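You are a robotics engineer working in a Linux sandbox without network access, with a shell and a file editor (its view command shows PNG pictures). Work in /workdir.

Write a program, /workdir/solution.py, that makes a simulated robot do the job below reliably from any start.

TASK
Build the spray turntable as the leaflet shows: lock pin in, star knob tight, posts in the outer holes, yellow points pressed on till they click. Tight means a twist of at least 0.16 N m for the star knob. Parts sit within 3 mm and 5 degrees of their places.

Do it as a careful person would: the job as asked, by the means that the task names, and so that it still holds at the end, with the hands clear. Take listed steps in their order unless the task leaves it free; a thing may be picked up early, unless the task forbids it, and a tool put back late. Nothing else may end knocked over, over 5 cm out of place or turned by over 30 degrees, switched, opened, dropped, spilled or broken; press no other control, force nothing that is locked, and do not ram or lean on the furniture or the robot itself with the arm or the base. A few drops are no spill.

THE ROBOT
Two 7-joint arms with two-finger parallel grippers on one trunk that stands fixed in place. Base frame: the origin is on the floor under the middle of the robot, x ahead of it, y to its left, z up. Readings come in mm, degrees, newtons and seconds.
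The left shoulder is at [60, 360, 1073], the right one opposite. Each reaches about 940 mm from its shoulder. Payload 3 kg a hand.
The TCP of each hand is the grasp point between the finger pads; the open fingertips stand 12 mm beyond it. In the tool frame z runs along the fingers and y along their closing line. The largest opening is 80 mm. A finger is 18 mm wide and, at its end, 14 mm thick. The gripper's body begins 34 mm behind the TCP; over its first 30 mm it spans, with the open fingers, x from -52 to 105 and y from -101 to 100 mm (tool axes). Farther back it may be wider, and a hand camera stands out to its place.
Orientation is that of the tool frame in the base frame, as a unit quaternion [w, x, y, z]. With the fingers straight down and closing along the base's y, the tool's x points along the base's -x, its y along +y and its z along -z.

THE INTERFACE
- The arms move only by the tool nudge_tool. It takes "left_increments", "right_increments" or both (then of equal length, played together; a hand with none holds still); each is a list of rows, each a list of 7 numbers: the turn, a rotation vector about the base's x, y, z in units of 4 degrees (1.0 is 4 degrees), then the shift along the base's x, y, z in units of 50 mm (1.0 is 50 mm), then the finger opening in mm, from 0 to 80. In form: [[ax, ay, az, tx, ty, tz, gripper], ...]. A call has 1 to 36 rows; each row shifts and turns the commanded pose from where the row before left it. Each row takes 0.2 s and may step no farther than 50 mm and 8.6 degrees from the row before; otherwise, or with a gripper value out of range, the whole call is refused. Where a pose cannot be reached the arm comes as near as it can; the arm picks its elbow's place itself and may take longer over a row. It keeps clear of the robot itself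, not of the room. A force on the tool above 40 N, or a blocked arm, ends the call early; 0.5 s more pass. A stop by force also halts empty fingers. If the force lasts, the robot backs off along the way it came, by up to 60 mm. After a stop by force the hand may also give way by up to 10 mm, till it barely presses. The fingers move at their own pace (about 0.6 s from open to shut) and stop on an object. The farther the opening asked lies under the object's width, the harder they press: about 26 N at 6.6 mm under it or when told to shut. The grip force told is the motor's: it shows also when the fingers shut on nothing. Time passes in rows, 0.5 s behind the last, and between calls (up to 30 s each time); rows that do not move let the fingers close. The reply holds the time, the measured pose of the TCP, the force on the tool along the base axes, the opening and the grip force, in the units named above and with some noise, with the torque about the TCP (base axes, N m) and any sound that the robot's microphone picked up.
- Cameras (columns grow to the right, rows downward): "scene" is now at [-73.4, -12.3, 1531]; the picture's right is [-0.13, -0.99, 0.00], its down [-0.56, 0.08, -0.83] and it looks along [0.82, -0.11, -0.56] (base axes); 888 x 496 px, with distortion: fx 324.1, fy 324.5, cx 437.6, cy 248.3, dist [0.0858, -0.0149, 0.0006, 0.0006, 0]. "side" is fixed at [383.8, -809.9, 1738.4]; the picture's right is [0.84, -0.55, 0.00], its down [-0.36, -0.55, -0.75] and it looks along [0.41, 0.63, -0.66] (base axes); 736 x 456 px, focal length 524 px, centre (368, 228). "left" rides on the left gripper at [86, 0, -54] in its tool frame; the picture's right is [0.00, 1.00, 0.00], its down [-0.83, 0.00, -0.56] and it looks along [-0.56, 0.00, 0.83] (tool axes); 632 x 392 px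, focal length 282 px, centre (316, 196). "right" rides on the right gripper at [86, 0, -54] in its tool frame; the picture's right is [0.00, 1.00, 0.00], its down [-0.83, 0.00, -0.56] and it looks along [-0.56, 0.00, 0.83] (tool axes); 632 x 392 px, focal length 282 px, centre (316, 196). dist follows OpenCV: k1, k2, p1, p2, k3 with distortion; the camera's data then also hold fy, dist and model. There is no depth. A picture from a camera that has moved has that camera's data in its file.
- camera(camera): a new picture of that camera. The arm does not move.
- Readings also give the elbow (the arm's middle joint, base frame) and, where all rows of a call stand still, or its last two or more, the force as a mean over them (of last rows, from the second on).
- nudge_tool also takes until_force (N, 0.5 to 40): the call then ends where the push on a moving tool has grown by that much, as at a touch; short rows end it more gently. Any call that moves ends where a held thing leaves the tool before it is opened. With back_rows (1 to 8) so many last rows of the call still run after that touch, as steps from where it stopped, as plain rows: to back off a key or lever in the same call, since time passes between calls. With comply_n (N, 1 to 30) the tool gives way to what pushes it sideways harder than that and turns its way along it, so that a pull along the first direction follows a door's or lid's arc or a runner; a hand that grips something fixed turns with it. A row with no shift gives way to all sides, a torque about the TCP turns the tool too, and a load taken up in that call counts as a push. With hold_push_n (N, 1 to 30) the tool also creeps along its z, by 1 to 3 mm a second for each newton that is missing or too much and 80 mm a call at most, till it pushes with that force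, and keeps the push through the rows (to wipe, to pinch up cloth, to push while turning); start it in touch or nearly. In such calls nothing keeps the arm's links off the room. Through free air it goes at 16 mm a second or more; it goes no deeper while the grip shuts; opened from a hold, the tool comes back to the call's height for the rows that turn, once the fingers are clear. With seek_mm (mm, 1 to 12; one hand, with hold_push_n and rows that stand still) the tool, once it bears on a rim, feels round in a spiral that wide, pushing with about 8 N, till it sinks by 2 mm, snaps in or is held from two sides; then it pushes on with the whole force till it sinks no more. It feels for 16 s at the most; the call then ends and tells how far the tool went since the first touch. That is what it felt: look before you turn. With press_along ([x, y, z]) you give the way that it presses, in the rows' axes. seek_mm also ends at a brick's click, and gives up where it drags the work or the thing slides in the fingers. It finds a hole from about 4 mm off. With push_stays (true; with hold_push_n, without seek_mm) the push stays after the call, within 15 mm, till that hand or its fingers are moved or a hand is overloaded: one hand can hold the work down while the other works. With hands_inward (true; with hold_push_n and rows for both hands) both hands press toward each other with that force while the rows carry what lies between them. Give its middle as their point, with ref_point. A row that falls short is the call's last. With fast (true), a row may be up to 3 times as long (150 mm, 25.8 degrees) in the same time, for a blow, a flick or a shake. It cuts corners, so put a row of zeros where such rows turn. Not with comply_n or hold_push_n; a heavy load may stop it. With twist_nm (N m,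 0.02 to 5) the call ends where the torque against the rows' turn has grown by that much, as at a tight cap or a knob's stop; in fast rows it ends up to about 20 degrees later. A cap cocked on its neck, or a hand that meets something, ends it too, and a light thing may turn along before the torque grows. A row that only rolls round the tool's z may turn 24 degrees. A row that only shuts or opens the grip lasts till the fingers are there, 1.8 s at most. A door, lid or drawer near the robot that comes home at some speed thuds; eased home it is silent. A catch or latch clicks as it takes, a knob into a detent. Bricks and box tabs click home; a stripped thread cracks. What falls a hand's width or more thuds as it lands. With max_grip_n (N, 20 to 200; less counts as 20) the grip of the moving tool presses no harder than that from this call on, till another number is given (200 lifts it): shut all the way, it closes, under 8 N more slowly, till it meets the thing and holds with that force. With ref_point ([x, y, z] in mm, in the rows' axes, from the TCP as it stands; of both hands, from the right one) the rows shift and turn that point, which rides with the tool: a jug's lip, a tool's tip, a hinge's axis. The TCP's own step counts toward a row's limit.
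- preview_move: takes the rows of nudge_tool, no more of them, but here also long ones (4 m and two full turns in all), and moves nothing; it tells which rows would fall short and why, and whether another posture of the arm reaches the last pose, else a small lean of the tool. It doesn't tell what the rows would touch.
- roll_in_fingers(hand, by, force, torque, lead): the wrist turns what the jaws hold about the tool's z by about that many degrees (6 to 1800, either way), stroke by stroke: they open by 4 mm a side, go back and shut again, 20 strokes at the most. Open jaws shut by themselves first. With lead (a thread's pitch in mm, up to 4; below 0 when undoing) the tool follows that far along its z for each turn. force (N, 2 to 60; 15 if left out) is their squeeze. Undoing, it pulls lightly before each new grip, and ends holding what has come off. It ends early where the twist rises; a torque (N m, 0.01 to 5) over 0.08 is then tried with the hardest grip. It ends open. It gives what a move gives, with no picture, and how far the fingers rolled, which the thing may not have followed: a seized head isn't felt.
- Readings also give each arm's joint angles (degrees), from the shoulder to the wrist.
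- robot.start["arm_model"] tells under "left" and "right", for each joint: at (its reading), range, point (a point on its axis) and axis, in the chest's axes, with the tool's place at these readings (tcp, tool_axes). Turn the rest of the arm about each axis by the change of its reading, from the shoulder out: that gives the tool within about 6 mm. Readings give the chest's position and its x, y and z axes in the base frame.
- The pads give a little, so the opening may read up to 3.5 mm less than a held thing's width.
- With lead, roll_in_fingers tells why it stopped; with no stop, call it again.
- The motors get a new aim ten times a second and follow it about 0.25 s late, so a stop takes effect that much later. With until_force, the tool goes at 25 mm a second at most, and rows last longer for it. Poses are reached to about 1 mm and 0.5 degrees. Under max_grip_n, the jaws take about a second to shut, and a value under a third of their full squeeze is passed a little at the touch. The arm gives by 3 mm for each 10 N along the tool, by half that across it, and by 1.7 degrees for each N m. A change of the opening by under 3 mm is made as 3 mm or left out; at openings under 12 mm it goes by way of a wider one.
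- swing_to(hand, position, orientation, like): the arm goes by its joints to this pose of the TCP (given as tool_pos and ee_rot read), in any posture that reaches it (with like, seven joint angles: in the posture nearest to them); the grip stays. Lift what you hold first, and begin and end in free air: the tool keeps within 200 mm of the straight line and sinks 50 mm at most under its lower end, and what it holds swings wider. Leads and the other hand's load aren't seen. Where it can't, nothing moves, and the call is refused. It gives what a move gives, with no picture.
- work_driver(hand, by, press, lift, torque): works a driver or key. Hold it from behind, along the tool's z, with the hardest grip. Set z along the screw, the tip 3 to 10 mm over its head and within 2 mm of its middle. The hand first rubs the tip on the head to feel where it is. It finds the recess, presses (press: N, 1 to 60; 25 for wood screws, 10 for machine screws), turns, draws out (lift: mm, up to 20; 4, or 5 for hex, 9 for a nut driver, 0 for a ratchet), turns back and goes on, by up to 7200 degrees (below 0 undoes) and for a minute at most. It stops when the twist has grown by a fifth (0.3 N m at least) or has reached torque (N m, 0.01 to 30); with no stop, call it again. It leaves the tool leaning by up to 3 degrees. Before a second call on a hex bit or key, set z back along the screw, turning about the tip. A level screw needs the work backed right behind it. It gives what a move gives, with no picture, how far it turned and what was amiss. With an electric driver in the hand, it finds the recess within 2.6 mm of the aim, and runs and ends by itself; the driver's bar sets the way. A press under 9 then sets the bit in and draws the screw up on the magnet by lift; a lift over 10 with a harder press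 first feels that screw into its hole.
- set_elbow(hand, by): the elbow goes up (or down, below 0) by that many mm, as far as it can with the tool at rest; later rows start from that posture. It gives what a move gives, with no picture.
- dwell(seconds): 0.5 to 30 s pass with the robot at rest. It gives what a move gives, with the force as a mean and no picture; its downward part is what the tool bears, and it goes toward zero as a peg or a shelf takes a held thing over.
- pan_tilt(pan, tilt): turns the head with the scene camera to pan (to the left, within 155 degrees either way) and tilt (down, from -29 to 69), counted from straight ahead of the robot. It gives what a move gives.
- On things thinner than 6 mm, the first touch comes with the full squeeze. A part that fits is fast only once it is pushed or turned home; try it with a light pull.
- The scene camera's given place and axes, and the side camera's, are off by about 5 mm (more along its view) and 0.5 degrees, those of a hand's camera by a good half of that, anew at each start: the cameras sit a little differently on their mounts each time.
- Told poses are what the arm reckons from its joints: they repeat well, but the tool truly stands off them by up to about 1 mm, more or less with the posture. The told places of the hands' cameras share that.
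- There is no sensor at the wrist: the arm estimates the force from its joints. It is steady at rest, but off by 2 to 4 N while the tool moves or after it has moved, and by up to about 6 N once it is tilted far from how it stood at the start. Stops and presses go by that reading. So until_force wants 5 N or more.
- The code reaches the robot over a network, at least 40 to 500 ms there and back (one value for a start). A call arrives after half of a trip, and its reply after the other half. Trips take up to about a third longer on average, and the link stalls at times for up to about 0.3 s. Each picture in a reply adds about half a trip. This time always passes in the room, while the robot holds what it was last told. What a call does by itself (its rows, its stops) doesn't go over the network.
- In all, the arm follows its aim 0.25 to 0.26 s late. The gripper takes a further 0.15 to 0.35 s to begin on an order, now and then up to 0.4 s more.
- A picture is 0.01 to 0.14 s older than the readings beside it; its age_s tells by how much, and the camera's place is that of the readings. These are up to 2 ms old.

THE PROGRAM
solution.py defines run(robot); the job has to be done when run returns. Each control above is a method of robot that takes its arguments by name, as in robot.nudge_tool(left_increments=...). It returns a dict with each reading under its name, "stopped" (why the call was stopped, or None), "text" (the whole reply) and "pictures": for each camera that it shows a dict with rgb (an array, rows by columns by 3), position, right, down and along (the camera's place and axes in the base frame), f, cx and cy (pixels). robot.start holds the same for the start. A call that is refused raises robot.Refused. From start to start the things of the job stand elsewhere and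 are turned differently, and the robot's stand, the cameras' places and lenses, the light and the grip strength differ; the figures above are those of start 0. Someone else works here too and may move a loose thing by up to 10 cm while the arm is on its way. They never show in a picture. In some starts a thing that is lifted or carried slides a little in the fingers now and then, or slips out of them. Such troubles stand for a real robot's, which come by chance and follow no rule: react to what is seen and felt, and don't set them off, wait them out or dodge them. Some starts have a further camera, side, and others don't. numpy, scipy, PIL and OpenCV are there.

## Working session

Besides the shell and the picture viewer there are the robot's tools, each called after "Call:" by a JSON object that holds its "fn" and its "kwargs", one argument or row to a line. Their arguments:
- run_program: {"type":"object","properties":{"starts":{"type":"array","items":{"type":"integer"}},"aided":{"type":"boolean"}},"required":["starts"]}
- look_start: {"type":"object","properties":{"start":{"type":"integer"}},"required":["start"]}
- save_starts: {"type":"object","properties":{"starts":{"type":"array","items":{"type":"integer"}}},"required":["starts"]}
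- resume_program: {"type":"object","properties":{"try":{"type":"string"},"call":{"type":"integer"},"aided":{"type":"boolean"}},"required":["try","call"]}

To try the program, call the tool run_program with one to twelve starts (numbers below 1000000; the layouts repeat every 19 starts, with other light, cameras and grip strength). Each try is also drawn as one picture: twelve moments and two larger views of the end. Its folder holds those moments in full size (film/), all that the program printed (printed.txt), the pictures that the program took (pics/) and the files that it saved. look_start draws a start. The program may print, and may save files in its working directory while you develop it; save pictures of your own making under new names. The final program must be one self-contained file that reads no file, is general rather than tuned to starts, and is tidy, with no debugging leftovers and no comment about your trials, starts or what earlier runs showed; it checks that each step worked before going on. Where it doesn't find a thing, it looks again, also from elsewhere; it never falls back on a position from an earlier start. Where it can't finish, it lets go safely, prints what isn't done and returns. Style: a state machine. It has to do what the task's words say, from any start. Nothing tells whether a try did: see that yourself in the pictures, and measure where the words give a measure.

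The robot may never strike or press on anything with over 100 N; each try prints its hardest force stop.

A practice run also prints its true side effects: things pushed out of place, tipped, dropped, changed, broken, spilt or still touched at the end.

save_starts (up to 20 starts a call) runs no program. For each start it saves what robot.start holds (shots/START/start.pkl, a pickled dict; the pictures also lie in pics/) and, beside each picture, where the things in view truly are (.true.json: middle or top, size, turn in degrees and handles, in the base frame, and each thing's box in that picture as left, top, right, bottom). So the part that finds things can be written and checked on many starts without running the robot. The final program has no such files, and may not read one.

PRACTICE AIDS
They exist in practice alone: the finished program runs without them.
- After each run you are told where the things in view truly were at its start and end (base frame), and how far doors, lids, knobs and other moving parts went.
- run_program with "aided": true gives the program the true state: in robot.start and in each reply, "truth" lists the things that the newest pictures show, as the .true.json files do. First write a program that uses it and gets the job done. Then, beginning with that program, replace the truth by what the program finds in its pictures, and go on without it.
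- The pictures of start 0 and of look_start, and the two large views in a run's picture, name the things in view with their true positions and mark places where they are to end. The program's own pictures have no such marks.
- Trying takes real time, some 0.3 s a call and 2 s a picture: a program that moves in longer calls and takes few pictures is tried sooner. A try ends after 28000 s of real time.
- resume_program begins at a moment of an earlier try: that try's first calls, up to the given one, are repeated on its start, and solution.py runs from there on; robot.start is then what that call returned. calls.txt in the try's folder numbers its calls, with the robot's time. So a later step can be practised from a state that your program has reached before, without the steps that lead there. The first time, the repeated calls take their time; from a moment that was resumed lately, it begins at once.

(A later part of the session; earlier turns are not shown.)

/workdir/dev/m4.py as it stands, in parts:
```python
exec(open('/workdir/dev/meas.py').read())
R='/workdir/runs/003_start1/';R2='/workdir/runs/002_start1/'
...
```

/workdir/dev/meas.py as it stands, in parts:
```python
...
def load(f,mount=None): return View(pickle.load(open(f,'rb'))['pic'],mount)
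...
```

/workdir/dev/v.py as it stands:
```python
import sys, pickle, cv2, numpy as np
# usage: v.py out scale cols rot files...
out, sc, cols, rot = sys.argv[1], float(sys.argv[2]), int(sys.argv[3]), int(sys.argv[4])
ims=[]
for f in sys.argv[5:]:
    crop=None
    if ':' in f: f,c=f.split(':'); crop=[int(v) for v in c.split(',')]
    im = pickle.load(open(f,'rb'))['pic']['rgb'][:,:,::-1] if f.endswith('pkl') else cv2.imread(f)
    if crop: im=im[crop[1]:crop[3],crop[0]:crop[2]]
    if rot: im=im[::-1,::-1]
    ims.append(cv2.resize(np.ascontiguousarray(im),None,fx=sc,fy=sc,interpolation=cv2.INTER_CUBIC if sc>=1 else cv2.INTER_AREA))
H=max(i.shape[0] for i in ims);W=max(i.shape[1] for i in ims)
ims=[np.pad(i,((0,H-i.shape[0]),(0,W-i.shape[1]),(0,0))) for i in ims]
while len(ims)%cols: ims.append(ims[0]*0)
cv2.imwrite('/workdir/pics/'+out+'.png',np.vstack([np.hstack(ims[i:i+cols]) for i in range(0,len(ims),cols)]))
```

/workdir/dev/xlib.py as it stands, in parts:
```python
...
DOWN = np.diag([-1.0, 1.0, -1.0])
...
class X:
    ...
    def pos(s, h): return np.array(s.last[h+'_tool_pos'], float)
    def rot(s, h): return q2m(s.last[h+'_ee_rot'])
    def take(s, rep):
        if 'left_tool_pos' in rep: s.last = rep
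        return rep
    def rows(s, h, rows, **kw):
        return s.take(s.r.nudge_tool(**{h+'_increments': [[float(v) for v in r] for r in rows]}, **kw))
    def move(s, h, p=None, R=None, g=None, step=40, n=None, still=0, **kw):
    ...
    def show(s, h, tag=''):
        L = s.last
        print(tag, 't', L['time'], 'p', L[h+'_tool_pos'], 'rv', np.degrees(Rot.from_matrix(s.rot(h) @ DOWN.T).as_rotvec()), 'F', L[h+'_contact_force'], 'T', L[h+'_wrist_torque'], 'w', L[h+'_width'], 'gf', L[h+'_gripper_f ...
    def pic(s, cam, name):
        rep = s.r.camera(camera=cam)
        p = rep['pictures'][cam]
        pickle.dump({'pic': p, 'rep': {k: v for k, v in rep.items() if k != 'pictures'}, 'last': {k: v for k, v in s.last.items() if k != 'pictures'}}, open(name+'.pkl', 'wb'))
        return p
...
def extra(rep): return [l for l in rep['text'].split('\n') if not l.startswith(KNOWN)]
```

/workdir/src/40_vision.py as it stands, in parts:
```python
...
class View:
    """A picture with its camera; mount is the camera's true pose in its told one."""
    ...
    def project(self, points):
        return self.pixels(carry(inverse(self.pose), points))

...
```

Call:
{"fn": "resume_program", "kwargs": {
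  "try": "007_start1",
  "call": 230
}}

```text
start 1: the program ran to its end; ended at 743 s after 229 calls; force stops 1, the hardest at 53 N; side effects: none; picture: runs/008_start1/film.png
truly, at the start (base frame, mm): nylon roller middle [525.0, 350.0, 990.0], turned -89.0 degrees; nylon roller middle [525.0, 292.0, 990.0], turned -89.0 degrees; nylon roller middle [525.0, 234.0, 990.0], turned -89.0 degrees; nylon roller middle [525.0, 176.0, 990.0], turned -89.0 degrees; bronze bushing middle [595.0, 350.0, 996.0], turned -90.0 degrees; platter middle [730.0, 280.0, 994.0], turned -90.0 degrees; long arm middle [655.0, -430.0, 985.0], turned 0.0 degrees; short arm middle [620.0, -370.0, 985.0], turned 0.0 degrees; thick washer middle [595.0, 292.0, 985.0], turned -90.0 degrees; lock pin middle [595.0, 165.0, 1000.0], turned -90.0 degrees; riser post middle [520.0, -310.0, 999.0], turned -90.0 degrees; riser post middle [576.0, -310.0, 999.0], turned -90.0 degrees; riser post middle [632.0, -310.0, 999.0], turned -90.0 degrees; riser post middle [688.0, -310.0, 999.0], turned -90.0 degrees; star knob middle [595.0, 227.0, 989.0], turned -90.0 degrees; cone point middle [520.0, -247.0, 993.0], turned -90.0 degrees
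truly, at the end (base frame, mm): platter middle [605.0, -35.0, 1040.0], turned -91.0 degrees; long arm middle [605.0, -35.0, 1049.0], turned 89.0 degrees; short arm middle [604.0, -35.0, 1048.0], turned -1.0 degrees; thick washer middle [605.0, -35.0, 1059.0], turned -108.0 degrees; lock pin middle [553.0, -86.0, 1023.0], turned -111.0 degrees; riser post middle [698.0, -36.0, 1065.0], turned -89.0 degrees; riser post middle [608.0, 97.0, 1066.0], turned -79.0 degrees; riser post middle [510.0, -34.0, 1066.0], turned -35.0 degrees; riser post middle [602.0, -166.0, 1066.0], turned -80.0 degrees; star knob middle [605.0, -35.0, 1075.0], turned -110.0 degrees; cone point middle [698.0, -36.0, 1098.0], turned -90.0 degrees; cone point middle [608.0, 97.0, 1097.0], turned -80.0 degrees; cone point middle [510.0, -34.0, 1098.0], turned -89.0 degrees; cone point middle [646.0, -152.0, 985.0], turned 150.0 degrees; turntable base middle [605.0, -35.0, 1025.0], turned -90.0 degrees; turntable work board middle [700.0, -35.0, 970.0], turned -90.0 degrees
]
   2 [-0.7  0.   5.6] [0.7, 0.1, 0.3] 23.0 ['stops so far: 1, the hardest at 53 N']
   2 [-0.5 -0.3  4.2] [0.5, -0.2, 0.6] 23.0 ['stops so far: 1, the hardest at 53 N']
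   2 [-0.8  0.2  2.9] [0.4, -0.4, 0.4] 23.0 ['stops so far: 1, the hardest at 53 N']
   2 [-0.9  0.2  1.5] [-0.3, -0.1, 3.1] 23.0 ['stops so far: 1, the hardest at 53 N']
   2 [-0.9  0.1  1.3] [-0.2, 0.2, 5.0] 23.0 ['stops so far: 1, the hardest at 53 N']
   2 [-0.8  0.2  1.2] [-0.5, -0.2, 6.7] 23.0 ['stops so far: 1, the hardest at 53 N']
   2 [-0.7 -0.1  1.1] [-0.8, 0.6, 10.3] 23.0 ['stops so far: 1, the hardest at 53 N']
   2 [-0.4  0.3  1. ] [-0.8, -0.3, 12.3] 23.0 ['stops so far: 1, the hardest at 53 N']
   2 [0.  0.2 1. ] [-1.2, 0.3, 14.0] 23.0 ['stops so far: 1, the hardest at 53 N']
   2 [-0.3  0.1  0.8] [0.0, 0.3, 17.5] 23.0 ['stops so far: 1, the hardest at 53 N']
cone3 at t 711.7 p [688.2, -246.8, 989.1] rv [-0.23 -0.11 -0.46] F [-0.7, 0.2, 0.7] T [0.03, 0.02, -0.02] w 42.2 gf 0.1 stop None
cone3 shut t 713.5 p [687.9, -247.0, 990.5] rv [-0.23  0.23  0.46] F [-0.6, 1.0, -0.7] T [-0.1, 0.05, -0.02] w 23.0 gf 39.1 stop None
cone3 lifted t 716.3 p [688.4, -247.9, 1169.4] rv [0.34 0.   0.  ] F [-0.7, 0.3, -0.4] T [-0.07, 0.01, -0.06] w 23.0 gf 38.9 stop None
   3 [ 0.5 -0.4 10.4] [-0.1, 0.8, 0.8] 23.0 ['stops so far: 1, the hardest at 53 N']
   3 [ 0.3 -0.5  8.9] [0.4, 0.5, 0.9] 23.0 ['stops so far: 1, the hardest at 53 N']
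   3 [ 0.4 -0.5  8.8] [0.1, 0.2, 4.6] 23.0 ['stops so far: 1, the hardest at 53 N']
   3 [ 0.5 -0.5  8.8] [-0.1, 0.1, 6.2] 23.0 ['stops so far: 1, the hardest at 53 N']
   3 [ 0.8 -0.5  8.7] [-0.5, -0.2, 9.9] 23.0 ['stops so far: 1, the hardest at 53 N']
   3 [ 0.6 -0.5  8.6] [0.3, -0.4, 11.5] 23.0 ['stops so far: 1, the hardest at 53 N']
   3 [ 1.2 -0.7  8.9] [-0.5, -0.9, 14.8] 23.0 ['stops so far: 1, the hardest at 53 N']
   3 [ 1.1 -0.7  8.7] [0.1, -0.9, 16.4] 23.0 ['stops so far: 1, the hardest at 53 N']
   3 [ 1.2 -0.7  8.6] [-0.2, -1.1, 18.1] 23.0 ['stops so far: 1, the hardest at 53 N']
   3 [ 1.6 -0.5  8.2] [-0.2, -1.3, 21.3] 23.0 ['stops so far: 1, the hardest at 53 N']
   3 [ 2.  -0.4  7.9] [0.1, -1.1, 22.3] 23.0 ['stops so far: 1, the hardest at 53 N']
   3 [ 1.8 -0.4  7.2] [1.2, -1.4, 24.3] 23.0 ['stops so far: 1, the hardest at 53 N']
   3 [ 2.5 -0.8  6.2] [1.4, -0.5, 23.9] 23.0 ['stops so far: 1, the hardest at 53 N']
final t 742.7 p [488.0, -34.5, 1235.5] rv [  0.   -10.91   0.  ] F [-0.8, -0.4, 0.1] T [-0.07, -0.03, 0.08] w 38.1 gf 0.0 stop None
```

```bash
cd /workdir; R=runs/008_start1; grep -vE ' (at|lifted|over|shut) t' $R/printed.txt | sed -E "s/ T \[[^]]*\]//; s/stopped in row ([0-9]+) \([a-z]* hand\): /r\1 /; s/; the commanded.*//; s/the force on the tool changed by as much as was asked/touch/; s/'stops so far: 1, the hardest at 53 N'//" | cut -c1-150 | grep -vE '^(chest|head|right j|   [23] )' | head -56; C=186,130,446,392; python3 dev/v.py a 1.4 5 1 $(for n in post0_over post0_down post1_over post1_left post3_over cone0_over cone0_down cone0_left cone3_over final; do echo $R/$n.pkl:$C; done)
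```

```text
shut t 478.8 p [604.8, -35.5, 1087.6] rv [  -0.84    0.28 -124.56] F [-0.3, -0.6, 1.0] w 39.0 gf 38.7 stop None
[0.33, -0.2, -0.07]
0 -126.0 [0.36, -0.24, 0.16] 39.0 []
1 -128.0 [0.44, -0.25, 0.11] 39.0 []
2 -129.9 [0.32, -0.11, 0.19] 39.0 []
3 -131.8 [0.42, -0.2, 0.24] 39.0 []
4 -133.6 [0.39, -0.07, 0.3] 39.0 []
5 -135.3 [0.07, -0.09, 0.35] 39.0 []
6 -137.6 [0.49, 0.07, 0.42] 39.0 []
7 -139.6 [0.38, -0.17, 0.49] 39.0 []
post0 down t 517.1 p [698.7, -35.6, 1072.5] rv [-0.11  0.    0.  ] F [0.0, -0.6, 4.4] w 19.8 gf 39.1 stop None
   short by [-0.3 -0.6 -0.5] []
post1 down t 541.1 p [605.2, 96.5, 1072.9] rv [0.23 0.   0.  ] F [0.1, -0.5, 6.8] w 19.8 gf 38.7 stop None
   short by [ 0.2 -0.5 -0.1] []
post2 down t 565.8 p [511.2, -34.4, 1072.9] rv [-0.23  0.34  0.11] F [0.0, 0.0, 2.9] w 19.8 gf 39.3 stop r11 touch
   short by [ 0.2  0.6 -0.1] []
post3 down t 588.4 p [605.0, -167.5, 1073.0] rv [0.11 0.   0.34] F [0.3, 1.4, 2.2] w 19.8 gf 39.1 stop r11 touch
   short by [ 0.  -0.5  0. ] []
   0 [ 0.2 -0.3 10.4] [0.0, 0.2, 0.7] 23.0 []
   0 [ 0.2 -0.3  9.2] [-0.3, 0.3, 0.6] 23.0 []
   0 [ 0.1 -0.3  7.7] [-0.3, 0.5, 0.8] 23.0 []
   0 [ 0.  -0.2  6.4] [0.0, 0.8, 0.9] 23.0 []
   0 [ 0.2 -0.5  4.4] [0.2, 1.1, 0.6] 23.0 []
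   0 [ 0.  -0.4  3.4] [0.0, 0.7, 0.5] 23.0 []
   0 [ 0.  -0.3  1.9] [-0.6, 0.6, 0.6] 23.0 []
   0 [ 0.1 -0.2  1.7] [-0.7, 0.6, 3.7] 23.0 []
   0 [ 0.1 -0.1  1.7] [-0.8, 0.6, 5.1] 23.0 []
   0 [0.2 0.  1.6] [-0.8, 0.5, 6.6] 23.0 []
   0 [0.3 0.2 1.5] [-0.8, 0.7, 9.4] 23.0 []
   0 [0.4 0.1 1.4] [-1.0, 0.3, 11.2] 23.0 []
   0 [ 0.5 -0.1  1.2] [-1.1, 0.2, 12.5] 23.0 []
   1 [ 0.4 -0.4 10.9] [0.3, 0.7, 0.7] 23.0 []
   1 [ 0.1 -0.4  9.4] [-0.1, 0.9, 0.4] 23.0 []
   1 [ 0.3 -0.4  7.4] [-0.5, 0.7, 1.2] 23.0 []
   1 [ 0.3 -0.4  6.7] [-0.5, 0.7, 0.9] 23.0 []
   1 [ 0.2 -0.2  5.1] [-0.2, 0.9, 0.9] 23.0 []
   1 [ 0.2 -0.3  3.5] [-0.5, 0.8, 1.1] 23.0 []
   1 [ 0.2 -0.4  2. ] [-0.1, 0.6, 1.4] 23.0 []
   1 [ 0.2 -0.3  1.8] [-0.2, 0.5, 4.6] 23.0 []
   1 [ 0.3 -0.2  1.8] [-0.3, 0.4, 6.1] 23.0 []
   1 [ 0.4 -0.1  1.7] [-0.4, 0.2, 7.8] 23.0 []
   1 [0.6 0.  1.5] [-0.6, -0.2, 10.4] 23.0 []
   1 [0.6 0.  1.5] [-1.4, -0.7, 12.7] 23.0 []
   1 [ 0.7 -0.2  0.6] [-1.2, -1.1, 14.4] 23.0 ['heard: snap']
final t 742.7 p [488.0, -34.5, 1235.5] rv [  0.   -10.91   0.  ] F [-0.8, -0.4, 0.1] w 38.1 gf 0.0 stop None
```

View /workdir/pics/a.png

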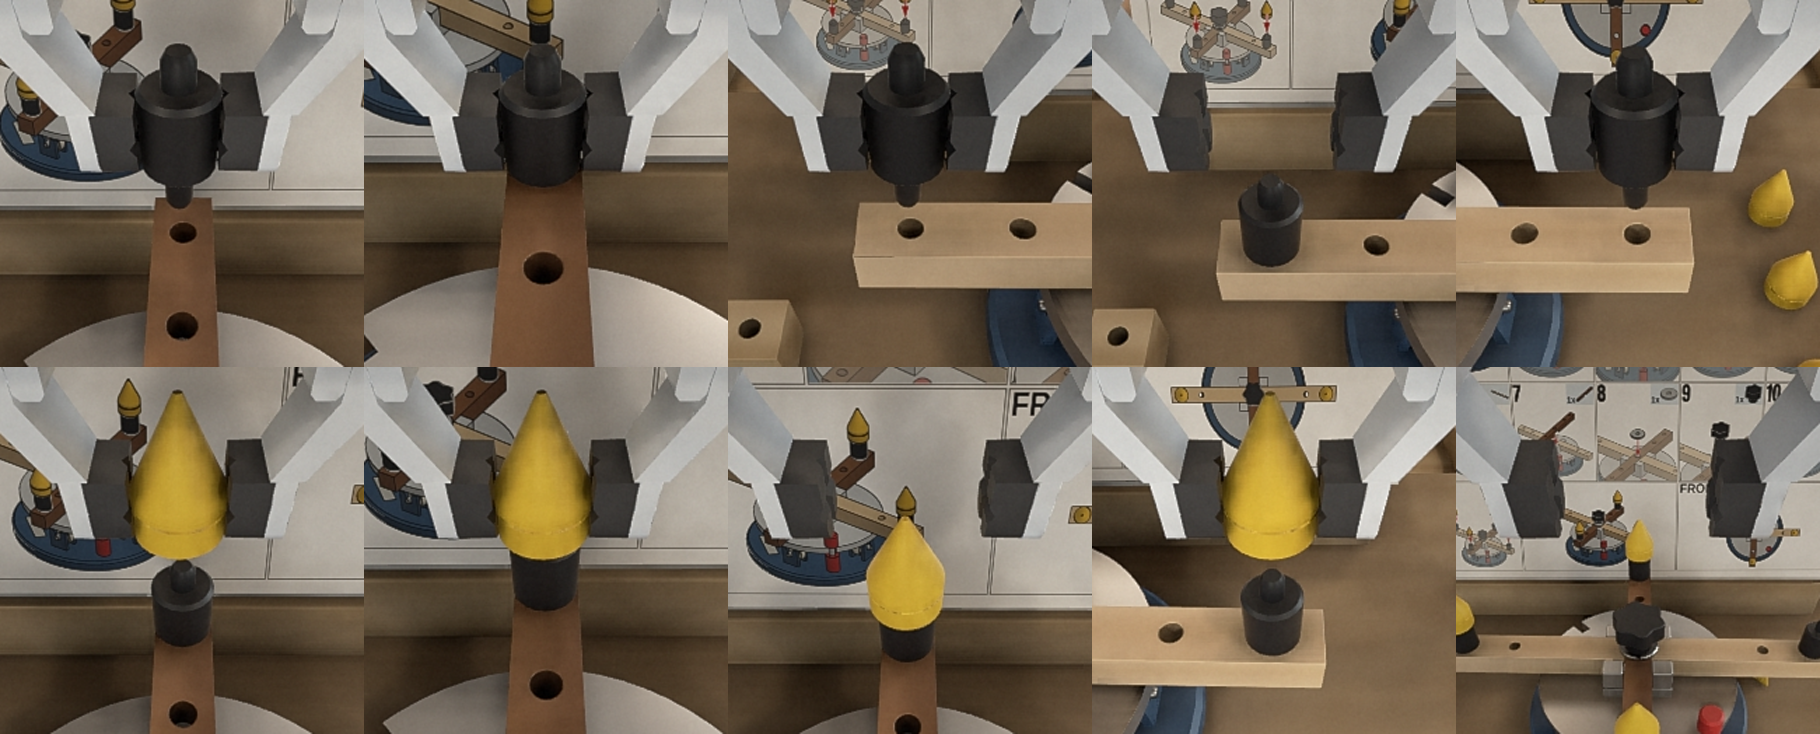

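```bash
cd /workdir; grep -n -m3 'stops so far\|the force on the tool rose\|above' runs/008_start1/printed.txt | cut -c1-160; grep -E '^cone[12] (at|shut)' runs/008_start1/printed.txt | cut -c1-230; cat > dev/o.py <<'EOF'
exec(open('/workdir/dev/meas.py').read())
ims=[]
for st,cam,B in ((5,'right',(755,-85)),(5,'left',(755,-85))):
    s=pickle.load(open(f'/workdir/shots/{st}/start.pkl','rb')); v=View(s['pictures'][cam])
    X,Y=np.meshgrid(np.arange(500,-250,-1.5),np.arange(800,-800,-1.5),indexing='ij')
    px=v.project(np.stack([X+B[0],Y+B[1],0*X+976],-1))
    im=cv2.remap(v.rgb,px.astype(np.float32),None,cv2.INTER_LINEAR)[:,:,::-1].astype(np.uint8).copy()
    for x in range(-200,501,100): cv2.putText(im,str(x),(0,int((500-x)/1.5)),0,.5,(0,255,0),1); im[min(int((500-x)/1.5),499),::4]=(0,255,0)
    for y in range(-700,701,100): cv2.putText(im,str(y),(int((800-y)/1.5),490),0,.5,(0,255,0),1); im[::4,int((800-y)/1.5)]=(0,255,0)
    ims.append(im)
cv2.imwrite('/workdir/pics/a.png',np.vstack(ims))
EOF
python3 dev/o.py
cat > dev/e1.py <<'EOF'
def run(robot):
    x = X(robot); h = 'right'
    x.move('left', [350, 450, 1300])
    x.move(h, [650, -360, 1100], DOWN)
    for d in (760, 765, 770, 775, 780, 785):
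        p = x.pos(h); r = robot.preview_move(right_increments=[[0, 0, 0, (60+d-p[0])/50, 0, 0, 80]]); print(d, math.hypot(d-88, 1100+207-1073), r['text'][:130])
    t = np.array([700., -200, 1100])
    x.move(h, t, DOWN); print('arrive', x.pos(h)-t)
    for i in range(3): x.take(robot.dwell(seconds=0.5)); print('dwell', x.pos(h)-t)
    for i in range(4): x.rows(h, [[0]*6+[80]]); print('still', x.pos(h)-t)
    for i in range(6): x.move(h, t, DOWN); print('corr', x.pos(h)-t, np.degrees(Rot.from_matrix(x.rot(h) @ DOWN.T).as_rotvec()))
    for i in range(6): x.rows(h, [[0,0,0,0,0,-10/50*(-1)**i,80]]); print('updown', x.pos(h)-t, x.last['right_contact_force'])
    x.move(h, [827, -360, 1100], DOWN); x.show(h); print(x.last['right_joint angles'])
    x.move(h, [827, -360, 1080], DOWN, step=3, until_force=6); x.show(h); print(x.last['right_joint angles'])
    x.move(h, [500, -300, 1200], DOWN); print(x.last['right_joint angles'])
    r = x.take(robot.swing_to(hand=h, position=[500, -300, 1200], orientation=[0, 0, 1, 0], like=[8, -10, 0, 110, 0, 90, 8])); x.show(h); print(x.last['right_joint angles'], extra(r))
    # is the base fixed?
    x.move(h, [605, -170, 1100], DOWN, g=0); x.move(h, [605, -150, 994], DOWN)
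    x.move(h, [605, -120, 994], DOWN, step=2, until_force=25); x.show(h)
    x.move(h, [605, -160, 1000], DOWN)
EOF
cat dev/xlib.py dev/e1.py > solution.py
```

```text
70:   2 [-0.9  0.   9.9] [0.5, -0.1, -0.4] 23.0 ['stops so far: 1, the hardest at 53 N']
71:   2 [-0.7  0.   8.7] [0.3, -0.2, -0.4] 23.0 ['stops so far: 1, the hardest at 53 N']
72:   2 [-0.7 -0.1  7.1] [0.8, -0.2, 0.2] 23.0 ['stops so far: 1, the hardest at 53 N']
cone1 at t 636.3 p [576.1, -246.9, 989.9] rv [-0.11  0.   -0.11] F [-3.8, 0.6, 0.1] T [-0.01, -0.21, 0.2] w 42.2 gf 0.1 stop None
cone1 shut t 638.1 p [576.1, -247.0, 990.1] rv [ 0.    0.11 -0.11] F [-2.5, 0.0, 0.2] T [-0.02, -0.1, 0.07] w 23.0 gf 39.3 stop None
cone2 at t 673.7 p [632.1, -247.4, 991.4] rv [-1.49  0.   -0.69] F [3.6, -2.0, 1.7] T [0.34, 0.45, -0.34] w 42.2 gf 0.0 stop None
cone2 shut t 675.5 p [632.2, -246.1, 990.2] rv [-0.46 -0.23 -0.23] F [4.4, -0.2, 2.7] T [0.11, 0.45, -0.41] w 23.0 gf 38.9 stop None
```

Call:
{"fn": "run_program", "kwargs": {
  "starts": [1]
}}

```text
start 1: the program ran to its end; ended at 37 s after 36 calls; force stops 1, the hardest at 40 N; side effects: none; picture: runs/009_start1/film.png
truly, at the start (base frame, mm): nylon roller middle [525.0, 350.0, 990.0], turned -89.0 degrees; nylon roller middle [525.0, 292.0, 990.0], turned -89.0 degrees; nylon roller middle [525.0, 234.0, 990.0], turned -89.0 degrees; nylon roller middle [525.0, 176.0, 990.0], turned -89.0 degrees; bronze bushing middle [595.0, 350.0, 996.0], turned -90.0 degrees; platter middle [730.0, 280.0, 994.0], turned -90.0 degrees; long arm middle [655.0, -430.0, 985.0], turned 0.0 degrees; short arm middle [620.0, -370.0, 985.0], turned 0.0 degrees; thick washer middle [595.0, 292.0, 985.0], turned -90.0 degrees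; lock pin middle [595.0, 165.0, 1000.0], turned -90.0 degrees; riser post middle [520.0, -310.0, 999.0], turned -90.0 degrees; riser post middle [576.0, -310.0, 999.0], turned -90.0 degrees; riser post middle [632.0, -310.0, 999.0], turned -90.0 degrees; riser post middle [688.0, -310.0, 999.0], turned -90.0 degrees; star knob middle [595.0, 227.0, 989.0], turned -90.0 degrees; cone point middle [520.0, -247.0, 993.0], turned -90.0 degrees
truly, at the end (base frame, mm): nylon roller middle [525.0, 350.0, 990.0], turned -89.0 degrees; nylon roller middle [525.0, 292.0, 990.0], turned -89.0 degrees; nylon roller middle [525.0, 234.0, 990.0], turned -89.0 degrees; nylon roller middle [525.0, 176.0, 990.0], turned -89.0 degrees; bronze bushing middle [595.0, 350.0, 996.0], turned -90.0 degrees; platter middle [730.0, 280.0, 994.0], turned -90.0 degrees; long arm middle [655.0, -430.0, 985.0], turned 0.0 degrees; short arm middle [620.0, -370.0, 985.0], turned 0.0 degrees; thick washer middle [595.0, 292.0, 985.0], turned -90.0 degrees; lock pin middle [595.0, 165.0, 1000.0], turned -90.0 degrees; riser post middle [520.0, -310.0, 999.0], turned -90.0 degrees; riser post middle [576.0, -310.0, 999.0], turned -90.0 degrees; riser post middle [632.0, -310.0, 999.0], turned -90.0 degrees; riser post middle [688.0, -310.0, 999.0], turned -90.0 degrees; star knob middle [595.0, 227.0, 989.0], turned -90.0 degrees; cone point middle [520.0, -247.0, 993.0], turned -90.0 degrees
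760 711.5757162804251 every row is in reach
765 716.2995183580679 every row is in reach
770 721.02704526252 every row is in reach
775 725.7582242041767 right hand would fall short: row 1 (row 1: the arm is stretched; short by 7.0 mm and 0.0 degrees; no clear posture reaches the las
780 730.4929842236679 right hand would fall short: row 1 (row 1: the arm is stretched; short by 12.0 mm and 0.0 degrees; no clear posture reaches the la
785 735.2312561364621 right hand would fall short: row 1 (row 1: the arm is stretched; short by 17.0 mm and 0.0 degrees; no clear posture reaches the la
arrive [ 0.  -1.  -1.2]
dwell [-0.1 -0.5 -1.7]
dwell [-0.1 -0.5 -1.6]
dwell [-0.1 -0.5 -1.7]
still [-0.1 -0.5 -1.7]
still [-0.1 -0.5 -1.7]
still [-0.1 -0.5 -1.7]
still [-0.1 -0.5 -1.7]
corr [0.  0.8 0.7] [0. 0. 0.]
corr [ 0.1 -0.4 -0.6] [0. 0. 0.]
corr [-0.2 -0.4  0.8] [0. 0. 0.]
corr [ 0.1  0.5 -0.5] [0. 0. 0.]
corr [ 0.1 -0.3 -0.3] [0. 0. 0.]
corr [ 0.  -0.3  0.2] [0. 0. 0.]
updown [-0.2 -0.4 -9.1] [0.1, 1.3, 1.4]
updown [-0.1 -0.5  0.7] [0.2, 0.4, -0.1]
updown [ 0.  -0.3 -9.7] [-0.5, 0.1, 0.7]
updown [ 0.2 -0.6  0.3] [-0.5, 0.9, -1.0]
updown [ 0.1 -0.2 -9. ] [0.0, 1.1, 0.9]
updown [ 0.2 -0.2  0.3] [-0.1, 0.7, -0.3]
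 t 23.6 p [806.9, -334.7, 1100.3] rv [0.11 0.   0.  ] F [-0.2, 1.3, 1.0] T [-0.07, 0.1, -0.08] w 80.0 gf 0.1 stop stopped in row 6 (right hand): the force on the tool passed its limit at 40 N (the readings are from after the stop); the commanded pose is now the measured one
[4.2, 41.3, -4.2, 53.5, 2.8, 85.4, 0.8]
 t 25.0 p [810.1, -339.0, 1097.9] rv [ 0.34 -0.23  0.11] F [-0.7, 0.1, 0.3] T [-0.01, 0.14, -0.03] w 80.0 gf 0.1 stop stopped in row 4 (right hand): the force on the tool changed by as much as was asked; the commanded pose now lies on the row's line, as far along as the tool got
[3.7, 41.9, -4.1, 52.8, 3.0, 85.2, 0.3]
[9.2, -21.0, -1.1, 121.8, -0.6, 79.3, 8.2]
 t 29.7 p [500.1, -299.5, 1200.1] rv [-0.23  0.11  0.11] F [-1.0, -0.6, -0.4] T [0.11, 0.07, -0.09] w 80.0 gf 0.0 stop None
[9.2, -21.0, -1.1, 121.7, -0.6, 79.4, 8.2] ['stops so far: 1, the hardest at 40 N']
 t 36.1 p [607.2, -128.2, 995.3] rv [-0.23 -0.34 -0.23] F [-2.2, -19.4, 3.4] T [0.02, -0.07, -0.04] w 0.0 gf 27.6 stop None
```

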